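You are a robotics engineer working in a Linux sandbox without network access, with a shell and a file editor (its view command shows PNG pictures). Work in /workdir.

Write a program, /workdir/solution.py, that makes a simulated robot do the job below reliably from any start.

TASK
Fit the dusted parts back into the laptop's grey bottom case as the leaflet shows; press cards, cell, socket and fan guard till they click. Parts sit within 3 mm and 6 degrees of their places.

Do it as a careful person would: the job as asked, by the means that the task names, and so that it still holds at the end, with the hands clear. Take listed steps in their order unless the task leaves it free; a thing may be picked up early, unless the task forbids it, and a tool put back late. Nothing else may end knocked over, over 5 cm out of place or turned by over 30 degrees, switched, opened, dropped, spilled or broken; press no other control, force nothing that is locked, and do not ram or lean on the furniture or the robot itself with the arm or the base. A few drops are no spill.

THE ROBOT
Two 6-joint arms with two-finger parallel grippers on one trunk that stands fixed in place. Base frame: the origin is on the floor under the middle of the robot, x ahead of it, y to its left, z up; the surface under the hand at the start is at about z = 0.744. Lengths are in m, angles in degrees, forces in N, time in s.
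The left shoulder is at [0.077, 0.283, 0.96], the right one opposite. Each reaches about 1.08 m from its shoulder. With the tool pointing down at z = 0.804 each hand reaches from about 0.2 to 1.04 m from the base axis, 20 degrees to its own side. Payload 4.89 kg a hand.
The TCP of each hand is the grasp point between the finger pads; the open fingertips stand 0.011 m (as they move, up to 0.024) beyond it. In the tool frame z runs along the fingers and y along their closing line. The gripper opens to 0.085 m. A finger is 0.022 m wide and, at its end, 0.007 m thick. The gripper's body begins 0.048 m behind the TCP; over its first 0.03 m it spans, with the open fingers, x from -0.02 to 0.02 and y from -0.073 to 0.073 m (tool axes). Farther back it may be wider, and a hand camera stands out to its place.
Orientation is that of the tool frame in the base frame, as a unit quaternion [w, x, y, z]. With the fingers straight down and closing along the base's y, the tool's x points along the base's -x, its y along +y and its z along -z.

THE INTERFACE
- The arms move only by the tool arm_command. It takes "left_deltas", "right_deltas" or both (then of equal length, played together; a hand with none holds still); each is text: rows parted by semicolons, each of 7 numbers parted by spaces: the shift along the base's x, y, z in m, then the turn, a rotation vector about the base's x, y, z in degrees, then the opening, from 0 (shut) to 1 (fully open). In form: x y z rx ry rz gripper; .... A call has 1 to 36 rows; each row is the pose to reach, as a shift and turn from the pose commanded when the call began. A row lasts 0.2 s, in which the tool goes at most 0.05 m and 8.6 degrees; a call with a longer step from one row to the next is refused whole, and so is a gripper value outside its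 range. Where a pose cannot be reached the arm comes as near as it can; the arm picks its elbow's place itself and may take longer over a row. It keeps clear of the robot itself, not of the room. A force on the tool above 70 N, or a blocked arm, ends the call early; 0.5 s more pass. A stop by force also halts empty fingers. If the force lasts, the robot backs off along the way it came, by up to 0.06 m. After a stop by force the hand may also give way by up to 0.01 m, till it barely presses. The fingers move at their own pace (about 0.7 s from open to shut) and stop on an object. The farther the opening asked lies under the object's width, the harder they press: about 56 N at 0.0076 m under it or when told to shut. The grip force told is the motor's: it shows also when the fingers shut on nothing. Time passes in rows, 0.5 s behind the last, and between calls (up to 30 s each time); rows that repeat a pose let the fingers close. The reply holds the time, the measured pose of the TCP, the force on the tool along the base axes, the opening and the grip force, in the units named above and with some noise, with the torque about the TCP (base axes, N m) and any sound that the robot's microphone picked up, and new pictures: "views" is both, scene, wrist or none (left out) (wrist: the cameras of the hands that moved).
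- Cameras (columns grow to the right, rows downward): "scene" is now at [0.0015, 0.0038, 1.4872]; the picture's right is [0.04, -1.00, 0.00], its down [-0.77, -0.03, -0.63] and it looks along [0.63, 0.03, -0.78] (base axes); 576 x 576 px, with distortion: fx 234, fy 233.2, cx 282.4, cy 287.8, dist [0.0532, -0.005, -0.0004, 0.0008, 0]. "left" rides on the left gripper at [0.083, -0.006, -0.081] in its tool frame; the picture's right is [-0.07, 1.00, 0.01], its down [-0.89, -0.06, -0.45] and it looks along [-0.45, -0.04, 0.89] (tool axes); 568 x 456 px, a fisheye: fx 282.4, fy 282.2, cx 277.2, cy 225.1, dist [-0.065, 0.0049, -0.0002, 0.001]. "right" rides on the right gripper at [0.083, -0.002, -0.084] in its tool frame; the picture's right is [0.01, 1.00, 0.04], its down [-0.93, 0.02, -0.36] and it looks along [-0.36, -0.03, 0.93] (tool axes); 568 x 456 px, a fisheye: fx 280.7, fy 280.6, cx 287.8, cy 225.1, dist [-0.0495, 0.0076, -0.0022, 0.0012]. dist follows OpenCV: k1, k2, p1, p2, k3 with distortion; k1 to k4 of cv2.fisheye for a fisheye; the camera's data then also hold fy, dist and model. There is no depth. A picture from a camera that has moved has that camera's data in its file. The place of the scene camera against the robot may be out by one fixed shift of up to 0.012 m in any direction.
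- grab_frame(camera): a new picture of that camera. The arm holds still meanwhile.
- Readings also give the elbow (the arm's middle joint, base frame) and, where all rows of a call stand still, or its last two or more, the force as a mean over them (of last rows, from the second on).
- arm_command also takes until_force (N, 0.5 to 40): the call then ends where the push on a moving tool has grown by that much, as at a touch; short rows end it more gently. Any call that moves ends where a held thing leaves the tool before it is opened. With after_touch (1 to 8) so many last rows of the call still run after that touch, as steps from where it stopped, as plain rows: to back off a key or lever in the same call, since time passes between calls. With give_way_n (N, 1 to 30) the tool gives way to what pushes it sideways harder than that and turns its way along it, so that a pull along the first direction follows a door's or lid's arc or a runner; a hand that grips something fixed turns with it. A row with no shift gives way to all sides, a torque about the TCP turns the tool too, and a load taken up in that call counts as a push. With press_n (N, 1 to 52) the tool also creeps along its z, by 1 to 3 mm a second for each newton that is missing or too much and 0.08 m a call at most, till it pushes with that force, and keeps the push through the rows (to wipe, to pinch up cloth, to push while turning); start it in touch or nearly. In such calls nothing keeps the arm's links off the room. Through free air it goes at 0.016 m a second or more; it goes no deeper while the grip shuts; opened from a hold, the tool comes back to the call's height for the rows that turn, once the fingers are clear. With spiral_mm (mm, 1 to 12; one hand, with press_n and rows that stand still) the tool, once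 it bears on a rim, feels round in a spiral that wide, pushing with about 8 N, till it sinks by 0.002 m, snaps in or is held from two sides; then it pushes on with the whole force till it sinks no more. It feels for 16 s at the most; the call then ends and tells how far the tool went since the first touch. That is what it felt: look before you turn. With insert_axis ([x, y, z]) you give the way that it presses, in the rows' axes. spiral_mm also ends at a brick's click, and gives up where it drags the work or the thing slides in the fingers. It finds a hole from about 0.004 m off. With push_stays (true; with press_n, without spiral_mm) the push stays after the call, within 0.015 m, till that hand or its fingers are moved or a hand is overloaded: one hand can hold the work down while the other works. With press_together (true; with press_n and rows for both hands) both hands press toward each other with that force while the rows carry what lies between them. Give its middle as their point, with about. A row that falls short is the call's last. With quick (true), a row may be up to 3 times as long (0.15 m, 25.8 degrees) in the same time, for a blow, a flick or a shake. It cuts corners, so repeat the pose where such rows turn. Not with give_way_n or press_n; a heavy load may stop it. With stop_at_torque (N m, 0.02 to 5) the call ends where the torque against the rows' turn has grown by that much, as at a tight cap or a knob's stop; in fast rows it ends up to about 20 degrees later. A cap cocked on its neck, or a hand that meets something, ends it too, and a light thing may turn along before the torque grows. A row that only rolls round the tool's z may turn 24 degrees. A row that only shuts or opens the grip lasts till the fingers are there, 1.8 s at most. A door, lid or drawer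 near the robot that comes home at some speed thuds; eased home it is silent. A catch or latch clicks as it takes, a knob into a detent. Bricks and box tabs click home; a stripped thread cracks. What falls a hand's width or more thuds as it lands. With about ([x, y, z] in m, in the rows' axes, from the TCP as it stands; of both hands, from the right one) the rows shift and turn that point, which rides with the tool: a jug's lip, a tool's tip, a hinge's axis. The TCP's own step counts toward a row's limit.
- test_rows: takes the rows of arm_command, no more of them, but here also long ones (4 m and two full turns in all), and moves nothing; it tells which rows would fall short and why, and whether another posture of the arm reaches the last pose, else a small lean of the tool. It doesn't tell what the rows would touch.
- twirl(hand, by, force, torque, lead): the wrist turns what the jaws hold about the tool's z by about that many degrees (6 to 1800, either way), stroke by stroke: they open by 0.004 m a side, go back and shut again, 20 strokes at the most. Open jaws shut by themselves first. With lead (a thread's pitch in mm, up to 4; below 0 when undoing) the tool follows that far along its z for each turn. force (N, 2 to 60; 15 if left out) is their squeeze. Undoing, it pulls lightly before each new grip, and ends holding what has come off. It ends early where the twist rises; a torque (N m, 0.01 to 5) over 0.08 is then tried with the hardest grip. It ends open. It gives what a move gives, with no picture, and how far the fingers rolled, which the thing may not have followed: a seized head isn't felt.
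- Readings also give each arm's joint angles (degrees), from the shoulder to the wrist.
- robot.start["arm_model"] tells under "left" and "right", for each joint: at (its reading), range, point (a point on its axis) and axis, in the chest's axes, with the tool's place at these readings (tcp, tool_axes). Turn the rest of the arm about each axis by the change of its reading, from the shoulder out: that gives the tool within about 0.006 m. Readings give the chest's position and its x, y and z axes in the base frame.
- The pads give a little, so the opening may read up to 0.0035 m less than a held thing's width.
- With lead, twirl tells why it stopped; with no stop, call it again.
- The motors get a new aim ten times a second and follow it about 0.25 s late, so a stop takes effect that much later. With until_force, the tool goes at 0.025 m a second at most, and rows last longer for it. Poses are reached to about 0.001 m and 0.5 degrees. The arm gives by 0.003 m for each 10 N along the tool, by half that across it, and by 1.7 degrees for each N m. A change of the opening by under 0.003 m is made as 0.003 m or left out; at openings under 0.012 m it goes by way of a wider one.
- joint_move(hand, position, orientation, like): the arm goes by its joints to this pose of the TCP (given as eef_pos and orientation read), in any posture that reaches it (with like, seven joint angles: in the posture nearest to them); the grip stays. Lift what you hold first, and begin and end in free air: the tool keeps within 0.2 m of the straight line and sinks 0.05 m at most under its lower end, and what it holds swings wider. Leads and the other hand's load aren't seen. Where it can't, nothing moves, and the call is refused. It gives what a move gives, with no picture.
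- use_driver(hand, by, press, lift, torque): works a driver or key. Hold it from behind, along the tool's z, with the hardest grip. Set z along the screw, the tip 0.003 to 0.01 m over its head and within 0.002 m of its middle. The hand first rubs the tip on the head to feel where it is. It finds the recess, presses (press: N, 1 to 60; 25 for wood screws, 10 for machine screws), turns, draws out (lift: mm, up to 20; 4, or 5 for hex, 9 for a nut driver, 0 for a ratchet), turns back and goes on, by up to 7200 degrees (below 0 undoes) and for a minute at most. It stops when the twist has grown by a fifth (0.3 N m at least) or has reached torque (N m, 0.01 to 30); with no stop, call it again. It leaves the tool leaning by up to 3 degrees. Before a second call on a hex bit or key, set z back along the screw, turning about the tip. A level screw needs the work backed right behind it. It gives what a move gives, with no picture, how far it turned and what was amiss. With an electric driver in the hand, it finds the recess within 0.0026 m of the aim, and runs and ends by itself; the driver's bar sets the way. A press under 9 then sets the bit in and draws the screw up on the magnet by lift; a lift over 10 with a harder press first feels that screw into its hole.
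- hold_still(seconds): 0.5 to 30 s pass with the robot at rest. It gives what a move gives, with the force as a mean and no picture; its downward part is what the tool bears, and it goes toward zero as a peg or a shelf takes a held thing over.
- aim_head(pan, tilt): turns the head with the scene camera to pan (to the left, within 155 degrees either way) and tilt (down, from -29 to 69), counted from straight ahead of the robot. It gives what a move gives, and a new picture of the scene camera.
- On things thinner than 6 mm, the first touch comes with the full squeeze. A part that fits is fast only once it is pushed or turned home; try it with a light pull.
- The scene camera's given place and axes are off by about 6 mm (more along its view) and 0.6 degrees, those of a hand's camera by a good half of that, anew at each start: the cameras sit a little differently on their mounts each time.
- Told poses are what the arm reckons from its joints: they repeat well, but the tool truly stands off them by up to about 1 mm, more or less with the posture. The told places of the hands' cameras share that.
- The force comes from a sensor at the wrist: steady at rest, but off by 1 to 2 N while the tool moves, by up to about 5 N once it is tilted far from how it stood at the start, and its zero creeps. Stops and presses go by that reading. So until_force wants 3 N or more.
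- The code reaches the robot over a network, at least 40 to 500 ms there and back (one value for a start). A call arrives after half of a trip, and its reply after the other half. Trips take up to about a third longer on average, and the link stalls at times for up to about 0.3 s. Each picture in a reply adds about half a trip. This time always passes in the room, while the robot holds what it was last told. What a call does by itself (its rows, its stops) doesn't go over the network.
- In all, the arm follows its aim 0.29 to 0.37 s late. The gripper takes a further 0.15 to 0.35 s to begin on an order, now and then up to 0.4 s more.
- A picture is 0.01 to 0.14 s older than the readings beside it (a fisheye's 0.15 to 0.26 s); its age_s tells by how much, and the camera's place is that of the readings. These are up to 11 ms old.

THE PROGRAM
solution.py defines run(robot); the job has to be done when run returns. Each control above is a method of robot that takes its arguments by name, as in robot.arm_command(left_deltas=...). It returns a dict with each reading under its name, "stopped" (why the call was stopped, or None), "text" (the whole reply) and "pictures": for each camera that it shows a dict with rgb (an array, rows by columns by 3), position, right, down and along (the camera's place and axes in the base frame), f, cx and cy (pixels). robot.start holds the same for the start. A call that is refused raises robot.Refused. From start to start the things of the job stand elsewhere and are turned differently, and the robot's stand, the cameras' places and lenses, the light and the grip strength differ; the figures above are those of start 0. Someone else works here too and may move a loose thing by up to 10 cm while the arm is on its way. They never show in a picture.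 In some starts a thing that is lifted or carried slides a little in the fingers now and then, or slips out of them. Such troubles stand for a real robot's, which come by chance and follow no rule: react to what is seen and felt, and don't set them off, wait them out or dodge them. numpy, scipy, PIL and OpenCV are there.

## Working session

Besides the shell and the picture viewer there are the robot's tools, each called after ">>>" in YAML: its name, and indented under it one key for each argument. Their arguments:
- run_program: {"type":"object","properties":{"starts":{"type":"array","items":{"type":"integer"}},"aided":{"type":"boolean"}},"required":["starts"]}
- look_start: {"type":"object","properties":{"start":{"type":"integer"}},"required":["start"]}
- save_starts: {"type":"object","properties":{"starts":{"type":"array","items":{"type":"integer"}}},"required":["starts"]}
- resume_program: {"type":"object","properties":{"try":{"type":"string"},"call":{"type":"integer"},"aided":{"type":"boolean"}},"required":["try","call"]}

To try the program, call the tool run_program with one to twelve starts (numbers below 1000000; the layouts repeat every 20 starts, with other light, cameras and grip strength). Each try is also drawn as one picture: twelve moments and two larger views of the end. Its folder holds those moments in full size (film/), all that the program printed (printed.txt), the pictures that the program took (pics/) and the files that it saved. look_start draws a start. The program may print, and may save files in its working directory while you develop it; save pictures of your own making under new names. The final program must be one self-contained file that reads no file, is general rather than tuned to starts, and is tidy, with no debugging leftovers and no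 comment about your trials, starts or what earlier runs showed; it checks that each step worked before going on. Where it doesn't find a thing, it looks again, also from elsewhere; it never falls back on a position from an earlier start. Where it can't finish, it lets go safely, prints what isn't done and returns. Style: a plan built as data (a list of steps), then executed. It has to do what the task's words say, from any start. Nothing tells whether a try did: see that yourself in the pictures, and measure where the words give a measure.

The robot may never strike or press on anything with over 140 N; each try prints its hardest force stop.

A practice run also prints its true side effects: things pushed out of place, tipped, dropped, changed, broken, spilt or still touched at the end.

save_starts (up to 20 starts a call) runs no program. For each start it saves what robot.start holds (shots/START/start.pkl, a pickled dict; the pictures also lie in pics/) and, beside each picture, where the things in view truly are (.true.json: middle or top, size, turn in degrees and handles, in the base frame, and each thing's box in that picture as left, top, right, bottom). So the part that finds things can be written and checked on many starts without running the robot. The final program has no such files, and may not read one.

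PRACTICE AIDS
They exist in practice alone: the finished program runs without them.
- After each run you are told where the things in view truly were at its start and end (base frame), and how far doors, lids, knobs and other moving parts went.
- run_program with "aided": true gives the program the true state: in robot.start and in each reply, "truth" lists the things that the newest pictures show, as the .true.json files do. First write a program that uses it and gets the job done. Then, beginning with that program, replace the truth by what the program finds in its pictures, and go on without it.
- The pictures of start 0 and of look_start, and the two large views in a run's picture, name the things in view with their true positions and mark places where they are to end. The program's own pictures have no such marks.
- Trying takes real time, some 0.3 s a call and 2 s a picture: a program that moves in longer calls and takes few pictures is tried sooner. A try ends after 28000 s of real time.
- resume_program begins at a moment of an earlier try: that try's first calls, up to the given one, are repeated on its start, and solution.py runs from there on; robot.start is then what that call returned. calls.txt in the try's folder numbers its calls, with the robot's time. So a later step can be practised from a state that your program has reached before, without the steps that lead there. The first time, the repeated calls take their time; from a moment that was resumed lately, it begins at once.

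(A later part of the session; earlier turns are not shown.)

```bash
cd /workdir; ls; ls src dev runs; cat src/p1_geom.py src/p2_model.py
```

```text
dev
lst.py
pics
runs
shots
solution.py
src
start0
v
dev:
ba.py
base0.py
c11.pkl
c11b.pkl
c4.py
cal4.pkl
cal7.pkl
ex1.py
ex2.py
ex3.py
ex4.py
ex5.py
ex6.py
ex7.py
ex8.py
lib.py
m1.py
m11.pkl
m2.py
m3.py
map7.pkl
mk.sh
mv.py
reach.py
rec.py
sfm.py
sfm2.py
sfm2b.py
sfm3.py
t1.py
t2.py
t3.py
t4.py
t5.py
t6.py
vt.py

runs:
002_start1
004_start0
005_start0
006_start4
007_start7
008_start7
009_start4
010_start11
011_start21
011_start25
011_start32

src:
p1_geom.py
p2_model.py
p3_parts.py
p4_vision.py
p5_arm.py
p6_plan.py
"""Fits the parts of a stripped laptop back into its bottom case.

Every part is described as a few coloured solids. The hand cameras find a part by these colours and
measure its pose by these edges. PLAN lists the leaflet's steps; Job carries them out and checks each.
Lengths are in millimetres, angles in degrees, poses are 4 x 4 matrices.
"""
import itertools
from dataclasses import dataclass
from functools import cached_property

import cv2
import numpy as np
from scipy.optimize import least_squares
from scipy.spatial.transform import Rotation


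# ---------------------------------------------------------------------------------------- geometry

def frame(x=0.0, y=0.0, z=0.0, yaw=0.0, pitch=0.0, roll=0.0):
    pose = np.eye(4)
    pose[:3, :3] = Rotation.from_euler("ZYX", [yaw, pitch, roll], degrees=True).as_matrix()
    pose[:3, 3] = x, y, z
    return pose


def nudge(change):
    """The poses for six-vectors of a shift and a rotation vector."""
    change = np.array(change, float)
    pose = np.zeros(change.shape[:-1] + (4, 4))
    pose[..., :3, :3] = Rotation.from_rotvec(change[..., 3:], degrees=True).as_matrix()
    pose[..., :3, 3] = change[..., :3]
    pose[..., 3, 3] = 1
    return pose


def offset(origin, pose):
    """The six-vector that leads from one pose to another, in the axes of the first."""
    step = inv(origin) @ pose
    return np.r_[step[:3, 3], Rotation.from_matrix(step[:3, :3]).as_rotvec(degrees=True)]


def apply(pose, points):
    return np.asarray(points) @ np.swapaxes(pose[..., :3, :3], -1, -2) + (
        pose[:3, 3] if pose.ndim == 2 else pose[:, None, :3, 3])


def raised(pose, height):
    return frame(z=height) @ pose


def yaw_of(pose):
    return np.degrees(np.arctan2(-pose[0, 1], pose[1, 1]))


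def tilt_of(pose):
    return np.degrees(np.arccos(min(1.0, abs(pose[2, 2]))))


def levelled(pose):
    return frame(*pose[:3, 3], yaw_of(pose))


def wrap(angle):
    return (angle + 180) % 360 - 180


def norm(vectors):
    return np.linalg.norm(vectors, axis=-1)


def unit(vectors):
    return vectors / (norm(vectors)[..., None] + 1e-12)


inv = np.linalg.inv
DOWN = frame(pitch=180)


# ------------------------------------------------------------------------------------------ shapes

COLOURS = {
    "any": (np.nan,) * 3, "black": (42, 42, 42), "dark": (70, 70, 70), "grey": (120, 120, 122),
    "steel": (165, 165, 165), "light": (185, 185, 185), "white": (220, 220, 215),
    "green": (55, 110, 55), "blue": (50, 105, 180), "red": (190, 60, 75), "gold": (200, 165, 85),
    "yellow": (215, 170, 45), "copper": (195, 130, 70), "tray": (85, 125, 170),
}
NAMES = list(COLOURS)
RGB = np.array(list(COLOURS.values()), np.float32)


@dataclass
class Solid:
    """An upright prism over a convex outline that runs anticlockwise."""
    outline: np.ndarray
    bottom: float
    top: float
    colour: str
    sharp: bool = True


def prism(outline, z, colour, sharp=True):
    """z is (bottom, top), or one height for a flat mark."""
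    bottom, top = z if np.ndim(z) else (z, z)
    return [Solid(np.array(outline, float), bottom, top, colour, sharp)]


def box(x, y, width, depth, z, colour, sharp=True):
    """Boxes at every pairing of the x and y given."""
    corners = np.array([(-1, -1), (1, -1), (1, 1), (-1, 1)]) * (width / 2, depth / 2)
    return [prism(corners + at, z, colour, sharp)[0] for at in itertools.product(np.ravel(x), np.ravel(y))]


def disc(x, y, diameter, z, colour, sharp=True):
    count = int(np.clip(diameter * 1.2, 8, 32))
    angles = np.arange(count) * 2 * np.pi / count
    rim = np.c_[np.cos(angles), np.sin(angles)] * diameter / 2 / np.cos(np.pi / count)
    return [prism(rim + at, z, colour, sharp)[0] for at in itertools.product(np.ravel(x), np.ravel(y))]


def bar(start, end, width, z, colour):
    start, end = np.array(start, float), np.array(end, float)
    side = unit(end - start)[::-1] * (-width / 2, width / 2)
    return prism([start - side, end - side, end + side, start + side], z, colour)


def brackets(x, y, width, depth, leg, z, colour, wall=2.0):
    """Four corner brackets round a part of this width and depth."""
    width, depth, sides = width + 0.8, depth + 0.8, np.array([-0.5, 0.5])
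    return (box(x + sides * (width + wall), y + sides * (depth + wall - leg), wall, leg + wall, z, colour, False)
            + box(x + sides * (width - leg), y + sides * (depth + wall), leg, wall, z, colour, False))


class Shape:
    """A rigid thing made of solids. Its origin lies under its middle; folds is its symmetry in turning."""

    def __init__(self, name, *groups, folds=1):
        self.name, self.folds = name, folds
        self.solids = [solid for group in groups for solid in group]
        self.colour = np.array([NAMES.index(solid.colour) for solid in self.solids])
        self.top = np.array([solid.top + 1e-3 * (n + 1) for n, solid in enumerate(self.solids)])
        corners = np.vstack([solid.outline for solid in self.solids])
        self.low, self.high = corners.min(0), corners.max(0)
        self.radius = norm(corners).max()
        self.height = self.top.max()
        self.extent = np.hypot(self.radius, max(self.height, *(-solid.bottom for solid in self.solids)))
        planes, self.first_plane, edges = [], [], []
        spacing = np.clip(self.radius / 18, 1.5, 4.5)
        for n, solid in enumerate(self.solids):
            self.first_plane.append(len(planes))
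            planes += [(0, 0, 1, self.top[n]), (0, 0, -1, -solid.bottom)]
            for start, end in zip(solid.outline, np.roll(solid.outline, -1, 0)):
                way = unit(end - start)
                planes.append((way[1], -way[0], 0, way[1] * start[0] - way[0] * start[1]))
                count = max(1, round(norm(end - start) / spacing))
                edges += [(*(start + (end - start) * (k + 0.5) / count), solid.top, *way, 0, n)
                          for k in range(count) if solid.sharp]
        self.planes = np.array(planes, np.float32)
        edges = np.reshape(edges, (-1, 7))
        self.edge_points, self.edge_ways, self.edge_solid = edges[:, :3], edges[:, 3:6], edges[:, 6].astype(int)

    def cast(self, eye, points):
        """For rays from the eye through the points: how far they get, and the solid they meet (or -1)."""
        slope = self.planes[:, :3] @ np.float32(unit(points - eye)).T + np.float32(1e-12)
        cross = np.float32(self.planes[:, 3] - self.planes[:, :3] @ eye)[:, None] / slope
        spans = list(zip(self.first_plane, self.first_plane[1:] + [len(slope)]))
        entries, exits = np.where(slope < 0, cross, 0), np.where(slope > 0, cross, np.inf)
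        enter = np.array([entries[a:b].max(0) for a, b in spans])
        leave = np.array([exits[a:b].min(0) for a, b in spans])
        enter[enter > leave] = np.inf
        depth = enter.min(0)
        return depth, np.where(np.isfinite(depth), enter.argmin(0), -1)

    def edges_seen(self, eye, among):
        """The edge samples that show from the eye, and the change of colour across each (NaN: unknown)."""
        points, solids = self.edge_points[among], self.edge_solid[among]
        across = unit(np.cross(points - eye, self.edge_ways[among]))
        shows, shades, colours = False, [], []
        for side in (-0.35, 0.35):
            depth, solid = self.cast(eye, points + side * across)
            depth = np.where(solid < 0, 0, depth)
            shows = shows | ((solid == solids) & (abs(depth - norm(points - eye)) < 1.5))
            flank = eye[2] + depth * unit(points + side * across - eye)[:, 2] < self.top[solid] - 0.02
            colours.append(np.where(solid < 0, 0, self.colour[solid]))
            shades.append(RGB[colours[-1]] * np.where(flank, 0.8, 1)[:, None])
        change = shades[1] - shades[0]
        shows &= ~(norm(change) < 5) & (colours[0] + colours[1] > 0)
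        return among[shows], across[shows], change[shows]

    @cached_property
    def outline(self):
        """A few plain edge samples of the view from above."""
        among, _, change = self.edges_seen(np.array([0, 0, 30 * self.radius]), np.arange(len(self.edge_solid)))
        among = among[~(norm(change) < 60)]
        return np.random.default_rng(0).permutation(among)[:int(40 + self.radius)]

    @cached_property
    def patches(self):
        """Points on the upper faces and their colours; small patches get more than their share."""
        rng = np.random.default_rng(0)
        eye = np.array([0, 0, 30 * self.radius])
        aims = np.c_[rng.uniform(self.low, self.high, (3000, 2)), np.zeros(3000)]
        depth, solid = self.cast(eye, aims)
        colour = np.where(solid < 0, 0, self.colour[solid])
        for shift in ((0.8, 0.8, 0), (-0.8, -0.8, 0)):
            beside = self.cast(eye, aims + shift)[1]
            colour[(beside < 0) | (self.colour[beside] != colour)] = 0
        chosen = np.concatenate([np.flatnonzero(colour == c)[:round(np.sqrt((colour == c).mean()) * (25 + self.radius / 2))]
                                 for c in range(1, len(NAMES))])
        return eye + depth[chosen, None] * unit(aims[chosen] - eye), colour[chosen]
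```

```bash
cd /workdir; cat src/p3_parts.py
```

```text
def pins(places, z):
    return [solid for x, y in places for solid in disc(x, y, 8.9, (0, z), "light") + disc(x, y, 3, (z, 8), "gold", False)]


def eyelets(places):
    return [solid for x, y in places for solid in disc(x, y, 9, 1.6, "gold") + disc(x, y, 4.3, 1.6, "any")]


def card_slot(x, y, width, depth):
    return (box(x, y, width - 4.4, depth - 6.3, (1.6, 3.6), "dark")
            + box(x, y - depth / 2 - 2.3, width - 10, 4, (1.6, 4.2), "white")
            + brackets(x, y, width, depth, 5, (1.6, 6.2), "white"))


TRAY = Shape("tray", box(0, -42, 850, 340, 0, "tray"), box(0, 0, 330, 228, 0, "grey"))
CASE = Shape(
    "case", box(0, 0, 326, 224, (-4.5, 0), "grey", False),
    box((-164, 164), 0, 2, 228, (-4.5, 7.1), "grey"), box(0, -113, 330, 2, (-4.5, 7.1), "grey"),
    box(0, 113, 330, 2, (-4.5, 10), "grey"),
    box((-68, -43, 12, 52, 92), (15, 75), 9.8, 21.8, (0, 2), "light"), box(148, 36, 9.8, 21.8, (0, 2), "light"),
    box(-124, 98, 57.7, 11.7, (0, 1.1), "light"), box(range(-154, -92, 4), 109.5, 2.2, 3, 0.1, "black"),
    pins([(-75, 97), (99, 62), (-38, 1), (127, 12), (127, 60)], 2.1),
    box(-54, -17.5, 26, 5, (0, 4), "white"), box(50.5, -50, 5, 42, (0, 4), "black"))
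MAINBOARD = Shape(
    "mainboard", box(0, 0, 190, 110, (0, 1.6), "green"), eyelets([(-87, 47), (87, 12), (-50, -49)]),
    box(-55, 22, 35.9, 35.9, (1.6, 3.6), "white"), brackets(-55, 22, 35, 35, 7.5, (1.6, 7), "white"),
    disc(-55, (-4, 48), 6.7, (1.6, 7.6), "gold"), disc(-55, (-4, 48), 3, (7.6, 15), "steel", False),
    card_slot(22, 32, 68, 30), card_slot(22, -24, 68, 30), card_slot(-72, -32, 30, 27), card_slot(79, -24, 22, 42),
    disc(79, 37, 23, (1.6, 3.2), "dark"), brackets(79, 37, 20, 20, 4.5, (1.6, 6), "dark"),
    box(-32, -30, 18, 26, (1.6, 10), "dark", False), box(np.linspace(-40.4, -23.6, 7), -30, 1.2, 26, (10, 12.4), "steel"))
PROCESSOR = Shape("processor", box(0, 0, 35, 35, (0, 3), "green"), box(0, 0, 14.8, 10.9, (3, 3.8), "steel"),
                  prism([(-17, -17), (-10.2, -17), (-17, -10.2)], 3.1, "yellow"))
MEMORY = Shape("memory card", box(0, 0, 68, 30, (0, 2), "blue"), box(0, -13.45, 63, 3, 2, "gold"),
               box((-24, -9, 9, 24), 2, 11.3, 13.3, (2, 2.4), "black"))
WIRELESS = Shape("wireless card", box(0, 0, 30, 27, (0, 2), "red"), box(0, -12, 26, 3, 2, "gold"),
                 box(0, 2, 22, 17, (2, 3), "steel"))
FLASH = Shape("flash card", box(0, 0, 22, 42, (0, 2), "black"), box(0, -19.4, 18, 3, 2, "gold"),
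              box(0, 8, 15, 17, (2, 3), "white"))
CELL = Shape("cell", disc(0, 0, 19.6, (0, 3), "steel"), disc(0, 0, 2, 3, "dark", False), folds=24)
SOCKET = Shape("socket", box(-6, 0, 6, 13.9, (0, 12), "yellow"), box(3, 0, 12, 14, (0, 12), "steel"))
PORTS = Shape("port board", box(0, 0, 36, 62, (0, 1.6), "green"), eyelets([(-10, -24), (-10, 24)]),
              box(9, (-11, 11), 16.9, 13.9, (1.6, 9.1), "steel"))
SPEAKER = Shape("speaker", box(0, 0, 55.5, 15.5, (0, 10), "black"), box(0, 0, 30.1, 11.1, (10, 10.5), "grey"),
                disc((-22, 22), 0, 6.6, (10, 10.5), "blue"), folds=2)
GUARD = Shape("fan guard", box(0, 0, 58, 58, (4, 5), "steel"), disc(0, 0, 33.3, 5, "any"), folds=4)
FAN = Shape("fan", box(0, 0, 54, 54, (0, 9.5), "dark"), disc(0, 0, 47.5, 9.5, "black"),
            disc(0, 0, 18.3, 9.5, "grey"), disc(0, 0, 13.7, 9.5, "light"), folds=4)
BATTERY = Shape("battery", box(0, 0, 199.6, 53.6, (0, 11.5), "black"), box(-48, -2, 80.2, 36.2, 12.2, "white"),
                box(0, 24.9, 24.1, 4.6, 12.2, "light"))
DISK = Shape("disk", box(2.5, 0, 95, 69.8, (0, 7), "light"), box(-47.5, 0, 5, 69.8, (0, 7), "dark"),
             box(28.2, -19.9, 8, 8, 7, "dark"), box(0, 0, 3.7, 25.8, (7, 18.8), "blue"))
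PIPE_BENDS = [(-62.6, 25), (-1.5, 25), (8, 19.5), (16.3, 3.3), (25.5, -1), (56.3, -1)]
PIPE = Shape("heat pipe", box(-34.3, 25, 57.7, 13.9, (0, 10.4), "any", False),
             box(46.4, -1, 12.1, 61.8, (8.8, 9.8), "steel"), disc(46.4, (-27, 25), 4.5, 9.8, "any"),
             box(46.4, -1, 29.9, 29.9, (8.8, 10.4), "copper"),
             *[bar(start, end, 8, (10.4, 12.5), "copper") for start, end in zip(PIPE_BENDS, PIPE_BENDS[1:])])
```

```bash
cd /workdir; cat src/p4_vision.py
```

```text
# ------------------------------------------------------------------------------------------ vision

def tone(rgb):
    """Log brightness and two log colour ratios; shadows change only the first."""
    mix = np.float32([[1 / 3, 1, -0.5], [1 / 3, -1, -0.5], [1 / 3, 0, 1]])
    return np.log(np.float32(rgb) + 15) @ mix


def sample(image, pixels):
    pixels = np.float32(pixels)
    return cv2.remap(image, pixels[..., 0], pixels[..., 1], cv2.INTER_LINEAR, borderMode=cv2.BORDER_REPLICATE)


def fingertip(opening):
    """How far the fingertips stand beyond the TCP."""
    return np.sqrt(57.5 ** 2 - (opening / 2 - 5.5) ** 2) - 33


def gripper_shape(opening):
    """What the fingers hide, in the tool frame."""
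    tip, middle = fingertip(opening), opening / 2 + 7.5
    return Shape("gripper", box(0, (-middle, middle), 25, 17, (tip - 45, tip + 1.5), "any", False),
                 box(0, 0, 44, opening + 80, (-75, tip - 36), "any", False))


class Lens:
    """What has been learnt about a camera: how it really sits, and its colour cast."""

    def __init__(self):
        self.mount = np.eye(4)
        self.gain = np.ones(3, np.float32)


class Picture:
    def __init__(self, data, lens, covers=()):
        self.rgb, self.lens, self.covers = np.asarray(data["rgb"]), lens, list(covers)
        self.fisheye = data.get("model") == "fisheye"
        self.focal = np.array([data["f"], data.get("fy", data["f"])])
        self.middle = np.array([data["cx"], data["cy"]])
        self.dist = np.array(data.get("dist", np.zeros(5)), float)
        self.told = np.eye(4)
        self.told[:3, :3] = Rotation.from_matrix(np.array([data["right"], data["down"], data["along"]]).T).as_matrix()
        self.told[:3, 3] = np.array(data["position"]) * 1000

    @property
    def pose(self):
        return self.told @ self.lens.mount

    @property
    def eye(self):
        return self.pose[:3, 3]

    def project(self, points):
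        local, k = apply(inv(self.pose), points), self.dist
        if self.fisheye:
            out = np.hypot(local[..., 0], local[..., 1]) + 1e-9
            angle = np.arctan2(out, local[..., 2])
            flat = local[..., :2] * (angle * np.polyval([*k[::-1], 1], angle ** 2) / out)[..., None]
        else:
            flat = np.clip(local[..., :2] / np.maximum(local[..., 2:], 1), -2, 2)
            flat = flat * np.polyval([k[4], k[1], k[0], 1], norm(flat) ** 2)[..., None]
        return flat * self.focal + self.middle

    def inside(self, pixels):
        size = np.array(self.rgb.shape[1::-1])
        framed = np.all((pixels > 4) & (pixels < size - 5), -1)
        return framed & (norm(pixels - self.middle) < 0.47 * size[0]) if self.fisheye else framed

    def shows(self, points, covers=()):
        """Which points are in the picture, and not behind the fingers or the other (shape, pose) covers."""
        shown = self.inside(self.project(points))
        for shape, pose in [*self.covers, *covers]:
            eye, local = apply(inv(pose), self.eye), apply(inv(pose), points)
            near = shown & (norm(np.cross(unit(local - eye), eye)) < shape.extent)
            if near.any():
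                shown[near] = shape.cast(eye, local[near])[0] > norm(local[near] - eye)
        return shown

    def smoothed(self, blur):
        return cv2.GaussianBlur(np.float32(self.rgb), (0, 0), blur) * self.lens.gain

    def flattened(self, places):
        """The picture as it falls on a grid of places, and which of them show."""
        coarse = places[2::4, 2::4]
        shown = np.uint8(self.shows(coarse.reshape(-1, 3))).reshape(coarse.shape[:2])
        shrink = norm(places[0, 1] - places[0, 0]) * self.focal[0] / (self.eye[2] - places[0, 0, 2])
        image = sample(self.smoothed(max(0.3, 0.3 * shrink)), self.project(places))
        return image, cv2.resize(shown, places.shape[1::-1]) > 0


def level_grid(pose, size, pitch):
    x, y = (np.arange(-side / 2, side / 2, pitch) for side in np.broadcast_to(size, 2))
    return apply(pose, np.dstack(np.broadcast_arrays(x, y[:, None], 0)))


def likeness(tones, colour):
    """From 0 to 1: how well tones go with the colours of these numbers, allowing for shade and gloss."""
    wanted = tone(RGB)[colour]
    hue, seen = wanted[..., 1:], tones[..., 1:]
    fullness = np.clip(np.sum(seen * hue, -1) / (np.sum(hue * hue, -1) + 1e-6), 0.6, 1.4)
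    hue_error = norm(seen - fullness[..., None] * hue) / (0.14 + 0.1 * norm(hue))
    light_error = np.maximum(abs(tones[..., 0] - wanted[..., 0]) - 0.2, 0) / 0.4
    return np.exp(-0.5 * (hue_error ** 2 + light_error ** 2))


class Overview:
    """A view from straight above, stitched from pictures, in which to search for shapes."""

    def __init__(self, pictures, pose, size, pitch):
        self.pictures, self.pose, self.pitch = pictures, pose, pitch
        self.places = level_grid(pose, size, pitch)
        total, weights = 0, 1e-30
        for picture in pictures:
            image, shown = picture.flattened(self.places)
            weight = (shown * unit(picture.eye - self.places)[..., 2] ** 40)[..., None]
            total, weights = total + weight * image, weights + weight
        shown = cv2.erode(np.uint8(weights > 1e-25), np.ones((3, 3)))
        self.image = np.float32(total / weights)
        tones = tone(self.image)
        self.colours = [None] + [np.float32(likeness(tones, colour) * shown) for colour in range(1, len(NAMES))]
        slopes = cv2.Scharr(tones, -1, 1, 0, scale=1 / 16) + 1j * cv2.Scharr(tones, -1, 0, 1, scale=1 / 16)
        grain = shown * np.sum(slopes ** 2, 2) / (np.sum(abs(slopes) ** 2, 2) + 0.15 ** 2)
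        self.edges = []
        for heading in np.arange(12) * np.pi / 12:
            match = np.float32(np.maximum(-(grain * np.exp(-2j * heading)).real, 0) ** 2)
            self.edges.append((match + 2 * cv2.dilate(match, np.ones((3, 3)))) / 3)

    def search(self, shape, count=4):
        """The likeliest level poses of the shape, as (score, pose), the best first."""
        points, colours = shape.patches
        rim, ways = shape.edge_points[shape.outline], shape.edge_ways[shape.outline]
        margin = int(shape.radius / self.pitch) + 2
        stride = 1 if margin < 16 else 2
        rows, columns = self.places.shape[:2]
        colour_maps = {colour: np.pad(self.colours[colour], margin) / len(points) for colour in set(colours)}
        edge_maps = [np.pad(edges, margin) / len(rim) for edges in self.edges]
        found = []
        for yaw in np.linspace(0, 360, 4 * max(6, round(margin * 0.5)), endpoint=False):
            headings = np.round((np.degrees(np.arctan2(ways[:, 1], ways[:, 0])) + yaw) / 15).astype(int) % 12
            maps = [colour_maps[colour] for colour in colours] + [edge_maps[heading] for heading in headings]
            shifts = np.round(apply(frame(yaw=yaw), np.vstack([points, rim])) / self.pitch).astype(int) + margin
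            score = np.zeros(self.places[::stride, ::stride].shape[:2], np.float32)
            for layer, (x, y, _) in zip(maps, shifts):
                score += layer[y:y + rows:stride, x:x + columns:stride]
            for _ in range(count):
                _, best, _, (column, row) = cv2.minMaxLoc(score)
                found.append((best / 2, self.places[row * stride, column * stride], yaw))
                cv2.circle(score, (column, row), margin // stride // 2, 0, -1)
        chosen = []
        for score, place, yaw in sorted(found, key=lambda entry: -entry[0]):
            if all(norm(place - other) > shape.radius / 2 or abs(wrap((yaw - turn) * shape.folds)) > 50 * shape.folds
                   for _, other, turn in chosen) and len(chosen) < count:
                chosen.append((score, place, yaw))
        face = np.median(points[:, 2])
        return [(score, raised(frame(*place, yaw + yaw_of(self.pose)), -face)) for score, place, yaw in chosen]


def edge_candidates(picture, shape, pose, reach, covers):
    """Looks across each visible edge sample for the picture's three best edges within reach (pixels).

    Gives their distances and strengths, and how each distance answers to a nudge of the pose.
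    """
    among = np.flatnonzero(picture.shows(apply(pose, shape.edge_points), covers))
    if len(among):
        among, across, change = shape.edges_seen(apply(inv(pose), picture.eye), among)
    if not len(among):
        return np.zeros((0, 3)), np.zeros((0, 3)), np.zeros((0, 6)), among
    points = shape.edge_points[among]
    pixels = picture.project(apply(pose, points))
    flow = np.stack([picture.project(apply(pose, points + 0.1 * axis)) - pixels for axis in np.eye(3)], -1) * 10
    along = unit(np.einsum("nij,nj->ni", flow, shape.edge_ways[among]))
    normal = along[:, ::-1] * (1, -1)
    normal *= np.sign(np.einsum("ni,nij,nj->n", normal, flow, across))[:, None]
    shift = np.einsum("ni,nij->nj", normal, flow)

    steps = np.arange(-np.ceil(reach) - 1, np.ceil(reach) + 1.1, 0.5)
    line = pixels[:, None] + steps[:, None] * normal[:, None]
    image = picture.smoothed(0.6)
    profile = sum(sample(image, line + side * along[:, None]) for side in (-1.3, 0, 1.3)) / 3
    slope = profile[:, 2:] - profile[:, :-2]
    signed = np.einsum("nsc,nc->ns", slope, unit(np.nan_to_num(change)))
    response = np.where((norm(change) > 80)[:, None], signed, norm(slope))
    before, here, after = response[:, :-2], response[:, 1:-1], response[:, 2:]
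    peak = np.where((here > before) & (here >= after) & (here > 0), here, 0)
    place = steps[2:-2] + 0.25 * (after - before) / np.maximum(2 * here - before - after, 1e-6)
    best = np.argsort(-peak, 1)[:, :3]
    peak, place = np.take_along_axis(peak, best, 1), np.take_along_axis(place, best, 1)
    faint = 5 + 0.05 * profile.mean((1, 2))[:, None]
    strength = peak ** 2 / (peak ** 2 + faint ** 2) * np.sqrt(peak / (peak[:, :1] + 1e-6))
    return np.where(peak > 0, place, 0), strength, np.c_[shift, np.radians(np.cross(points, shift))], among


def fit(shape, pose, pictures, doubt, reach=6.0, covers=(), expected=None):
    """Fits the shape's edges to the pictures. doubt is how far off the expected pose may be, per axis.

    Gives the pose, the share of the visible edge samples that lie on an edge, and their number.
    """
    expected = pose if expected is None else expected
    stiffness = 1 / np.square(np.array(doubt, float))
    for reach in (reach, (reach + 3) / 2.5, 2.5):
        found = [edge_candidates(picture, shape, pose, reach, covers)[:3] for picture in pictures]
        place, strength, answer = (np.vstack(column) for column in zip(*found))
        if len(place) < 8:
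            return pose, 0.0, len(place)
        change, strain = np.zeros(6), offset(expected, pose)
        for spread in np.geomspace(reach / 2, max(reach / 6, 0.55), 8):
            belief = strength * np.exp(-0.5 * ((place - (answer @ change)[:, None]) / spread) ** 2)
            belief /= (belief.sum(1, keepdims=True) + 0.4) * spread ** 2 * max(1, len(place) / 60)
            change = np.linalg.solve((answer.T * belief.sum(1)) @ answer + np.diag(stiffness),
                                     answer.T @ (belief * place).sum(1) - stiffness * strain)
        pose = pose @ nudge(change)
    agreement = strength * np.exp(-0.5 * ((place - (answer @ change)[:, None]) / 0.7) ** 2)
    return pose, float(agreement.max(1).mean()), len(place)


def calibrate(pictures, spot, size=300, pitch=0.5):
    """Finds how a camera really sits on its hand: rays from two pictures to the same speck must meet."""
    lens, specks, pairs = pictures[0].lens, [], []
    places = level_grid(frame(*spot), size, pitch)
    sift = cv2.SIFT_create(900, contrastThreshold=0.012, enable_precise_upscale=True)
    for picture in pictures:
        image, shown = picture.flattened(places)
        keys, looks = sift.detectAndCompute(np.uint8(np.sqrt(np.clip(image.mean(2), 0, 255) * 255)), np.uint8(shown))
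        specks.append((places[0, 0] + pitch * np.reshape([(*key.pt, 0) for key in keys], (-1, 3)), looks))
    for (i, (first, first_looks)), (j, (second, second_looks)) in itertools.combinations(enumerate(specks), 2):
        if min(len(first), len(second)) > 10 and norm(pictures[i].eye - pictures[j].eye) > 25:
            matches = [(best.distance, best.queryIdx, best.trainIdx)
                       for best, rival in cv2.BFMatcher().knnMatch(first_looks, second_looks, k=2)
                       if best.distance < 0.7 * rival.distance]
            pairs += [(i, j, *first[a], *second[b]) for _, a, b in sorted(matches) if norm(first[a] - second[b]) < 25][:80]
    if len(pairs) < 100:
        return False
    pairs = np.array(pairs)
    told = np.array([picture.told for picture in pictures])[pairs[:, :2].astype(int)]
    poses = told @ lens.mount
    rays = unit(np.einsum("nkij,nki->nkj", poses[..., :3, :3], pairs[:, 2:].reshape(-1, 2, 3) - poses[..., :3, 3]))

    def gaps(mount):
        poses = told @ nudge(mount)
        ways = np.einsum("nkij,nkj->nki", poses[..., :3, :3], rays)
        return np.sum(unit(np.cross(ways[:, 0], ways[:, 1])) * (poses[:, 0, :3, 3] - poses[:, 1, :3, 3]), 1)

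    rough = least_squares(gaps, np.zeros(6), loss="soft_l1", f_scale=0.3)
    result = least_squares(gaps, rough.x, loss="cauchy", f_scale=0.15)
    lens.mount = nudge(result.x)
    return np.median(abs(result.fun)) < 0.3
```

```bash
cd /workdir; cat src/p5_arm.py src/p6_plan.py
```

```text
# -------------------------------------------------------------------------------------------- arms

WIDE = 85.0
FINGER_WIDTH = 22.0


class Trouble(Exception):
    """Something didn't go as it should."""


def twist_and_swing(pose):
    """Splits a tool orientation into a turn about the vertical and the lean that is left."""
    turn = Rotation.from_matrix(pose[:3, :3] @ DOWN[:3, :3])
    twist = np.degrees(2 * np.arctan2(*turn.as_quat()[2:]))
    return wrap(twist), (Rotation.from_euler("z", -twist, degrees=True) * turn).as_rotvec(degrees=True)


class Arm:
    def __init__(self, robot, side):
        self.robot, self.side, self.lens = robot, side, Lens()
        self.note(robot.start)
        self.aim, self.opening = self.pose, min(self.width, WIDE)
        self.camera = inv(self.pose) @ self.picture().told
        model = robot.start["arm_model"][side]
        joints, across = np.array(model["point"]) * 1000, np.array(model["axis"][1])
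        self.base = joints[0] + np.array(robot.start["chest position"]) * 1000
        self.length = norm(np.cross(np.diff(joints[2:5], axis=0), across)).sum()
        self.sidestep = (joints[6] - joints[0]) @ across
        self.wrist_length = norm(joints[6] - joints[5])
        self.hand_length = norm(joints[6] - np.array(model["tcp"]) * 1000)

    def note(self, reply):
        self.reply = reply
        self.pose = np.eye(4)
        self.pose[:3, :3] = Rotation.from_quat(np.roll(reply[self.side + "_orientation"], -1)).as_matrix()
        self.pose[:3, 3] = np.array(reply[self.side + "_eef_pos"]) * 1000
        self.width = reply[self.side + "_gripper_width"] * 1000
        self.force = np.array(reply[self.side + "_wrist_force"])

    def posture(self, pose):
        """How much of the arm's length is left at this pose, and where the shoulder then points."""
        wrist = pose[:3, 3] - 242.3 * pose[:3, 2] - self.base
        heading = np.arctan2(wrist[1], wrist[0]) - np.arcsin(np.clip(self.sidestep / norm(wrist[:2]), -1, 1))
        across = np.array([-np.sin(heading), np.cos(heading), 0])
        wrist -= 99.7 * unit(np.cross(pose[:3, 2], across))
        return self.length - norm(np.cross(wrist, across)), np.degrees(heading)

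    def reaches(self, pose, spare=10):
        left, heading = self.posture(pose)
        return spare < left < 550 and abs(wrap(twist_and_swing(pose)[0] - heading)) < 171

    def path(self, start, end, stride):
        """Poses from start to end that turn the way the wrist can go."""
        ends = []
        for pose in (start, end):
            (twist, swing), heading = twist_and_swing(pose), self.posture(pose)[1]
            ends.append(np.r_[pose[:3, 3], heading + wrap(twist - heading), swing])
        way = ends[1] - ends[0]
        count = int(max(norm(way[:3]) / stride, (abs(way[3]) + norm(way[4:])) / 7.5)) + 1
        return [frame(*step[:4]) @ nudge([0, 0, 0, *step[4:]]) @ DOWN for step in np.linspace(*ends, count + 1)[1:]]

    def move(self, *targets, opening=None, stride=45, rest=0, **options):
        """Goes through the poses and rests so many rows. Gives why it was stopped, or None."""
        self.opening = self.opening if opening is None else float(np.clip(opening, 0, WIDE))
        stops = [self.aim, *(targets or [self.aim])]
        poses = [pose for leg in zip(stops, stops[1:]) for pose in self.path(*leg, stride)] + stops[-1:] * rest
        while poses:
            rows = []
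            while poses and len(rows) < 36 and (not rows or norm(rows[-1][3:6]) < 110):
                goal = poses.pop(0)
                turn = Rotation.from_matrix(goal[:3, :3] @ self.aim[:3, :3].T).as_rotvec(degrees=True)
                rows.append(np.r_[(goal - self.aim)[:3, 3] / 1000, turn, self.opening / WIDE])
            text = "; ".join(" ".join(f"{value:.6f}" for value in row) for row in rows)
            self.note(self.robot.arm_command(**{self.side + "_deltas": text}, **options))
            stopped = self.reply["stopped"] or ("out of reach" if "out of reach" in self.reply["text"] else None)
            self.aim = self.pose if stopped else goal
            if stopped:
                return stopped
        return None

    def picture(self):
        data = self.robot.grab_frame(camera=self.side)["pictures"][self.side]
        return Picture(data, self.lens, [(gripper_shape(self.width), self.pose)])

    def viewpoint(self, spot, height, twist, lean=0, slant=10):
        """A pose with the camera this high over a spot, leant back toward the shoulder if it is too far."""
        ahead = height * np.tan(np.radians(slant))
        bearing = np.degrees(np.arctan2(*(spot - self.base)[1::-1]))
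        for back, turn in itertools.product(range(0, 45, 3), (0, 20, -20)):
            pose = (frame(*spot, bearing, -back) @ frame(yaw=twist + turn - bearing)
                    @ frame(-ahead, 0, height, pitch=-lean) @ DOWN @ frame(*-self.camera[:3, 3]))
            pose = raised(pose, max(0, spot[2] + 55 - pose[2, 3]))
            if self.reaches(pose, 15):
                return pose
        raise Trouble(f"the {self.side} camera can't get there")

    def look(self, *viewpoint, **options):
        self.move(self.viewpoint(*viewpoint, **options), opening=WIDE, rest=4)
        return self.picture()

    def park(self):
        self.move(frame(*self.base + (390, np.sign(self.base[1]) * 130, 40)) @ DOWN)


# -------------------------------------------------------------------------------------------- plan

@dataclass(frozen=True)
class Grip:
    """Two faces of a part that the fingers can pinch, or a place to press on, in the part's axes."""
    at: tuple           # the middle between the faces' upper edges
    across: float       # the heading of the closing line
    width: float
    bite: float = 0.0   # how far upright fingertips go below `at`
    deepest: float = 0.0  # how far the low corner of leaning fingertips may go
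    cost: float = 0.0

    def tool(self, lean, flip):
        """The tool's pose when it leans about the closing line; flip puts the camera on the other side."""
        angle = np.radians(abs(lean))
        along, rise = FINGER_WIDTH / 2 * np.cos(angle), FINGER_WIDTH / 2 * np.sin(angle)
        depth = min(self.deepest, self.bite + rise)
        overhang = max(0.0, along - 0.4 * depth / (np.tan(angle) + 1e-9))
        return (frame(*self.at, self.across - 90) @ frame(np.sign(lean) * overhang, 0, rise - depth, pitch=-lean)
                @ frame(yaw=flip) @ DOWN @ frame(z=-fingertip(self.width)))


@dataclass(frozen=True)
class Step:
    part: Shape
    host: Shape
    seat: tuple         # where the part's origin belongs on the host
    grips: tuple
    press: tuple = ()   # where to press it till it clicks


def both_ways(at, width=0.0):
    return Grip(at, 0, width), Grip(at, 90, width)


MEMORY_GRIPS = Grip((0, 0, 2), 90, 30, 2.5, 3), Grip((0, 0, 2), 0, 68, 2.5, 3.5, cost=4)
SPEAKER_GRIPS = Grip((0, 0, 10), 0, 56, 4.5, 4.5), Grip((0, 0, 10), 90, 16, 4, 4, cost=15)
PLAN = [
    Step(MAINBOARD, CASE, (12, 50, 2), (Grip((-32, -30, 12.4), 90, 26, 8, 9), Grip((-32, -30, 12.4), 0, 18, 5.7, 5.7, cost=5))),
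    Step(PROCESSOR, MAINBOARD, (-55, 22, 3.6), (Grip((0, 0, 3), 0, 35, 2.5, 4),)),
    Step(FAN, CASE, (-124, 52, 0), (Grip((0, 0, 9.5), 90, 54, 5.5, 7.5), Grip((0, 0, 9.5), 0, 54, 4.5, 6, cost=4))),
    Step(GUARD, CASE, (-124, 52, 5.5), (Grip((0, 0, 5), 90, 58, 4, 5), Grip((0, 0, 5), 0, 58, 3, 4, cost=4)),
         both_ways((0, 0, 5), 38)),
    Step(PIPE, MAINBOARD, (-101.4, 23, -1), (Grip((-18, 25, 13.4), 90, 8, 2.6, 2.8),)),
    Step(MEMORY, MAINBOARD, (22, 32, 3.6), MEMORY_GRIPS, both_ways((0, 0, 2.4))),
    Step(MEMORY, MAINBOARD, (22, -24, 3.6), MEMORY_GRIPS, both_ways((0, 0, 2.4))),
    Step(CELL, MAINBOARD, (79, 37, 3.2), (Grip((0, 0, 3), 0, 20, 2.7, 3.8), Grip((0, 0, 3), 90, 20, 2.7, 3.8)),
         both_ways((0, -2, 3))),
    Step(FLASH, MAINBOARD, (79, -24, 3.6), (Grip((0, 0, 2), 0, 22, 2.8, 3.3), Grip((0, 0, 2), 90, 42, 2.3, 3, cost=10)),
         both_ways((0, 0, 3))),
    Step(WIRELESS, MAINBOARD, (-72, -32, 3.6), (Grip((0, 0, 2), 0, 30, 2.3, 3.3), Grip((0, 0, 2), 90, 27, 2.3, 3, cost=5)),
         both_ways((0, 0, 3))),
    Step(SOCKET, CASE, (141, 93, 0), (Grip((0, 0, 12), 0, 18, 5.5, 6), Grip((0, 0, 12), 90, 14, 5.5, 6, cost=8)),
         both_ways((0, 0, 12))),
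    Step(PORTS, CASE, (137, 36, 2), (Grip((9, 0, 9.1), 90, 36, 5.5, 6.3), Grip((9, 0, 9.1), 0, 17, 5.5, 6.3, cost=5))),
    Step(DISK, CASE, (105, -50, 0), (Grip((0, 0, 18.8), 0, 4, 9, 10),)),
    Step(BATTERY, CASE, (-54, -49, 0), (Grip((0, 0, 11.5), 90, 54, 6.5, 6.8),)),
    Step(SPEAKER, CASE, (-112, -97, 0), SPEAKER_GRIPS),
    Step(SPEAKER, CASE, (112, -99, 0), SPEAKER_GRIPS),
]
```

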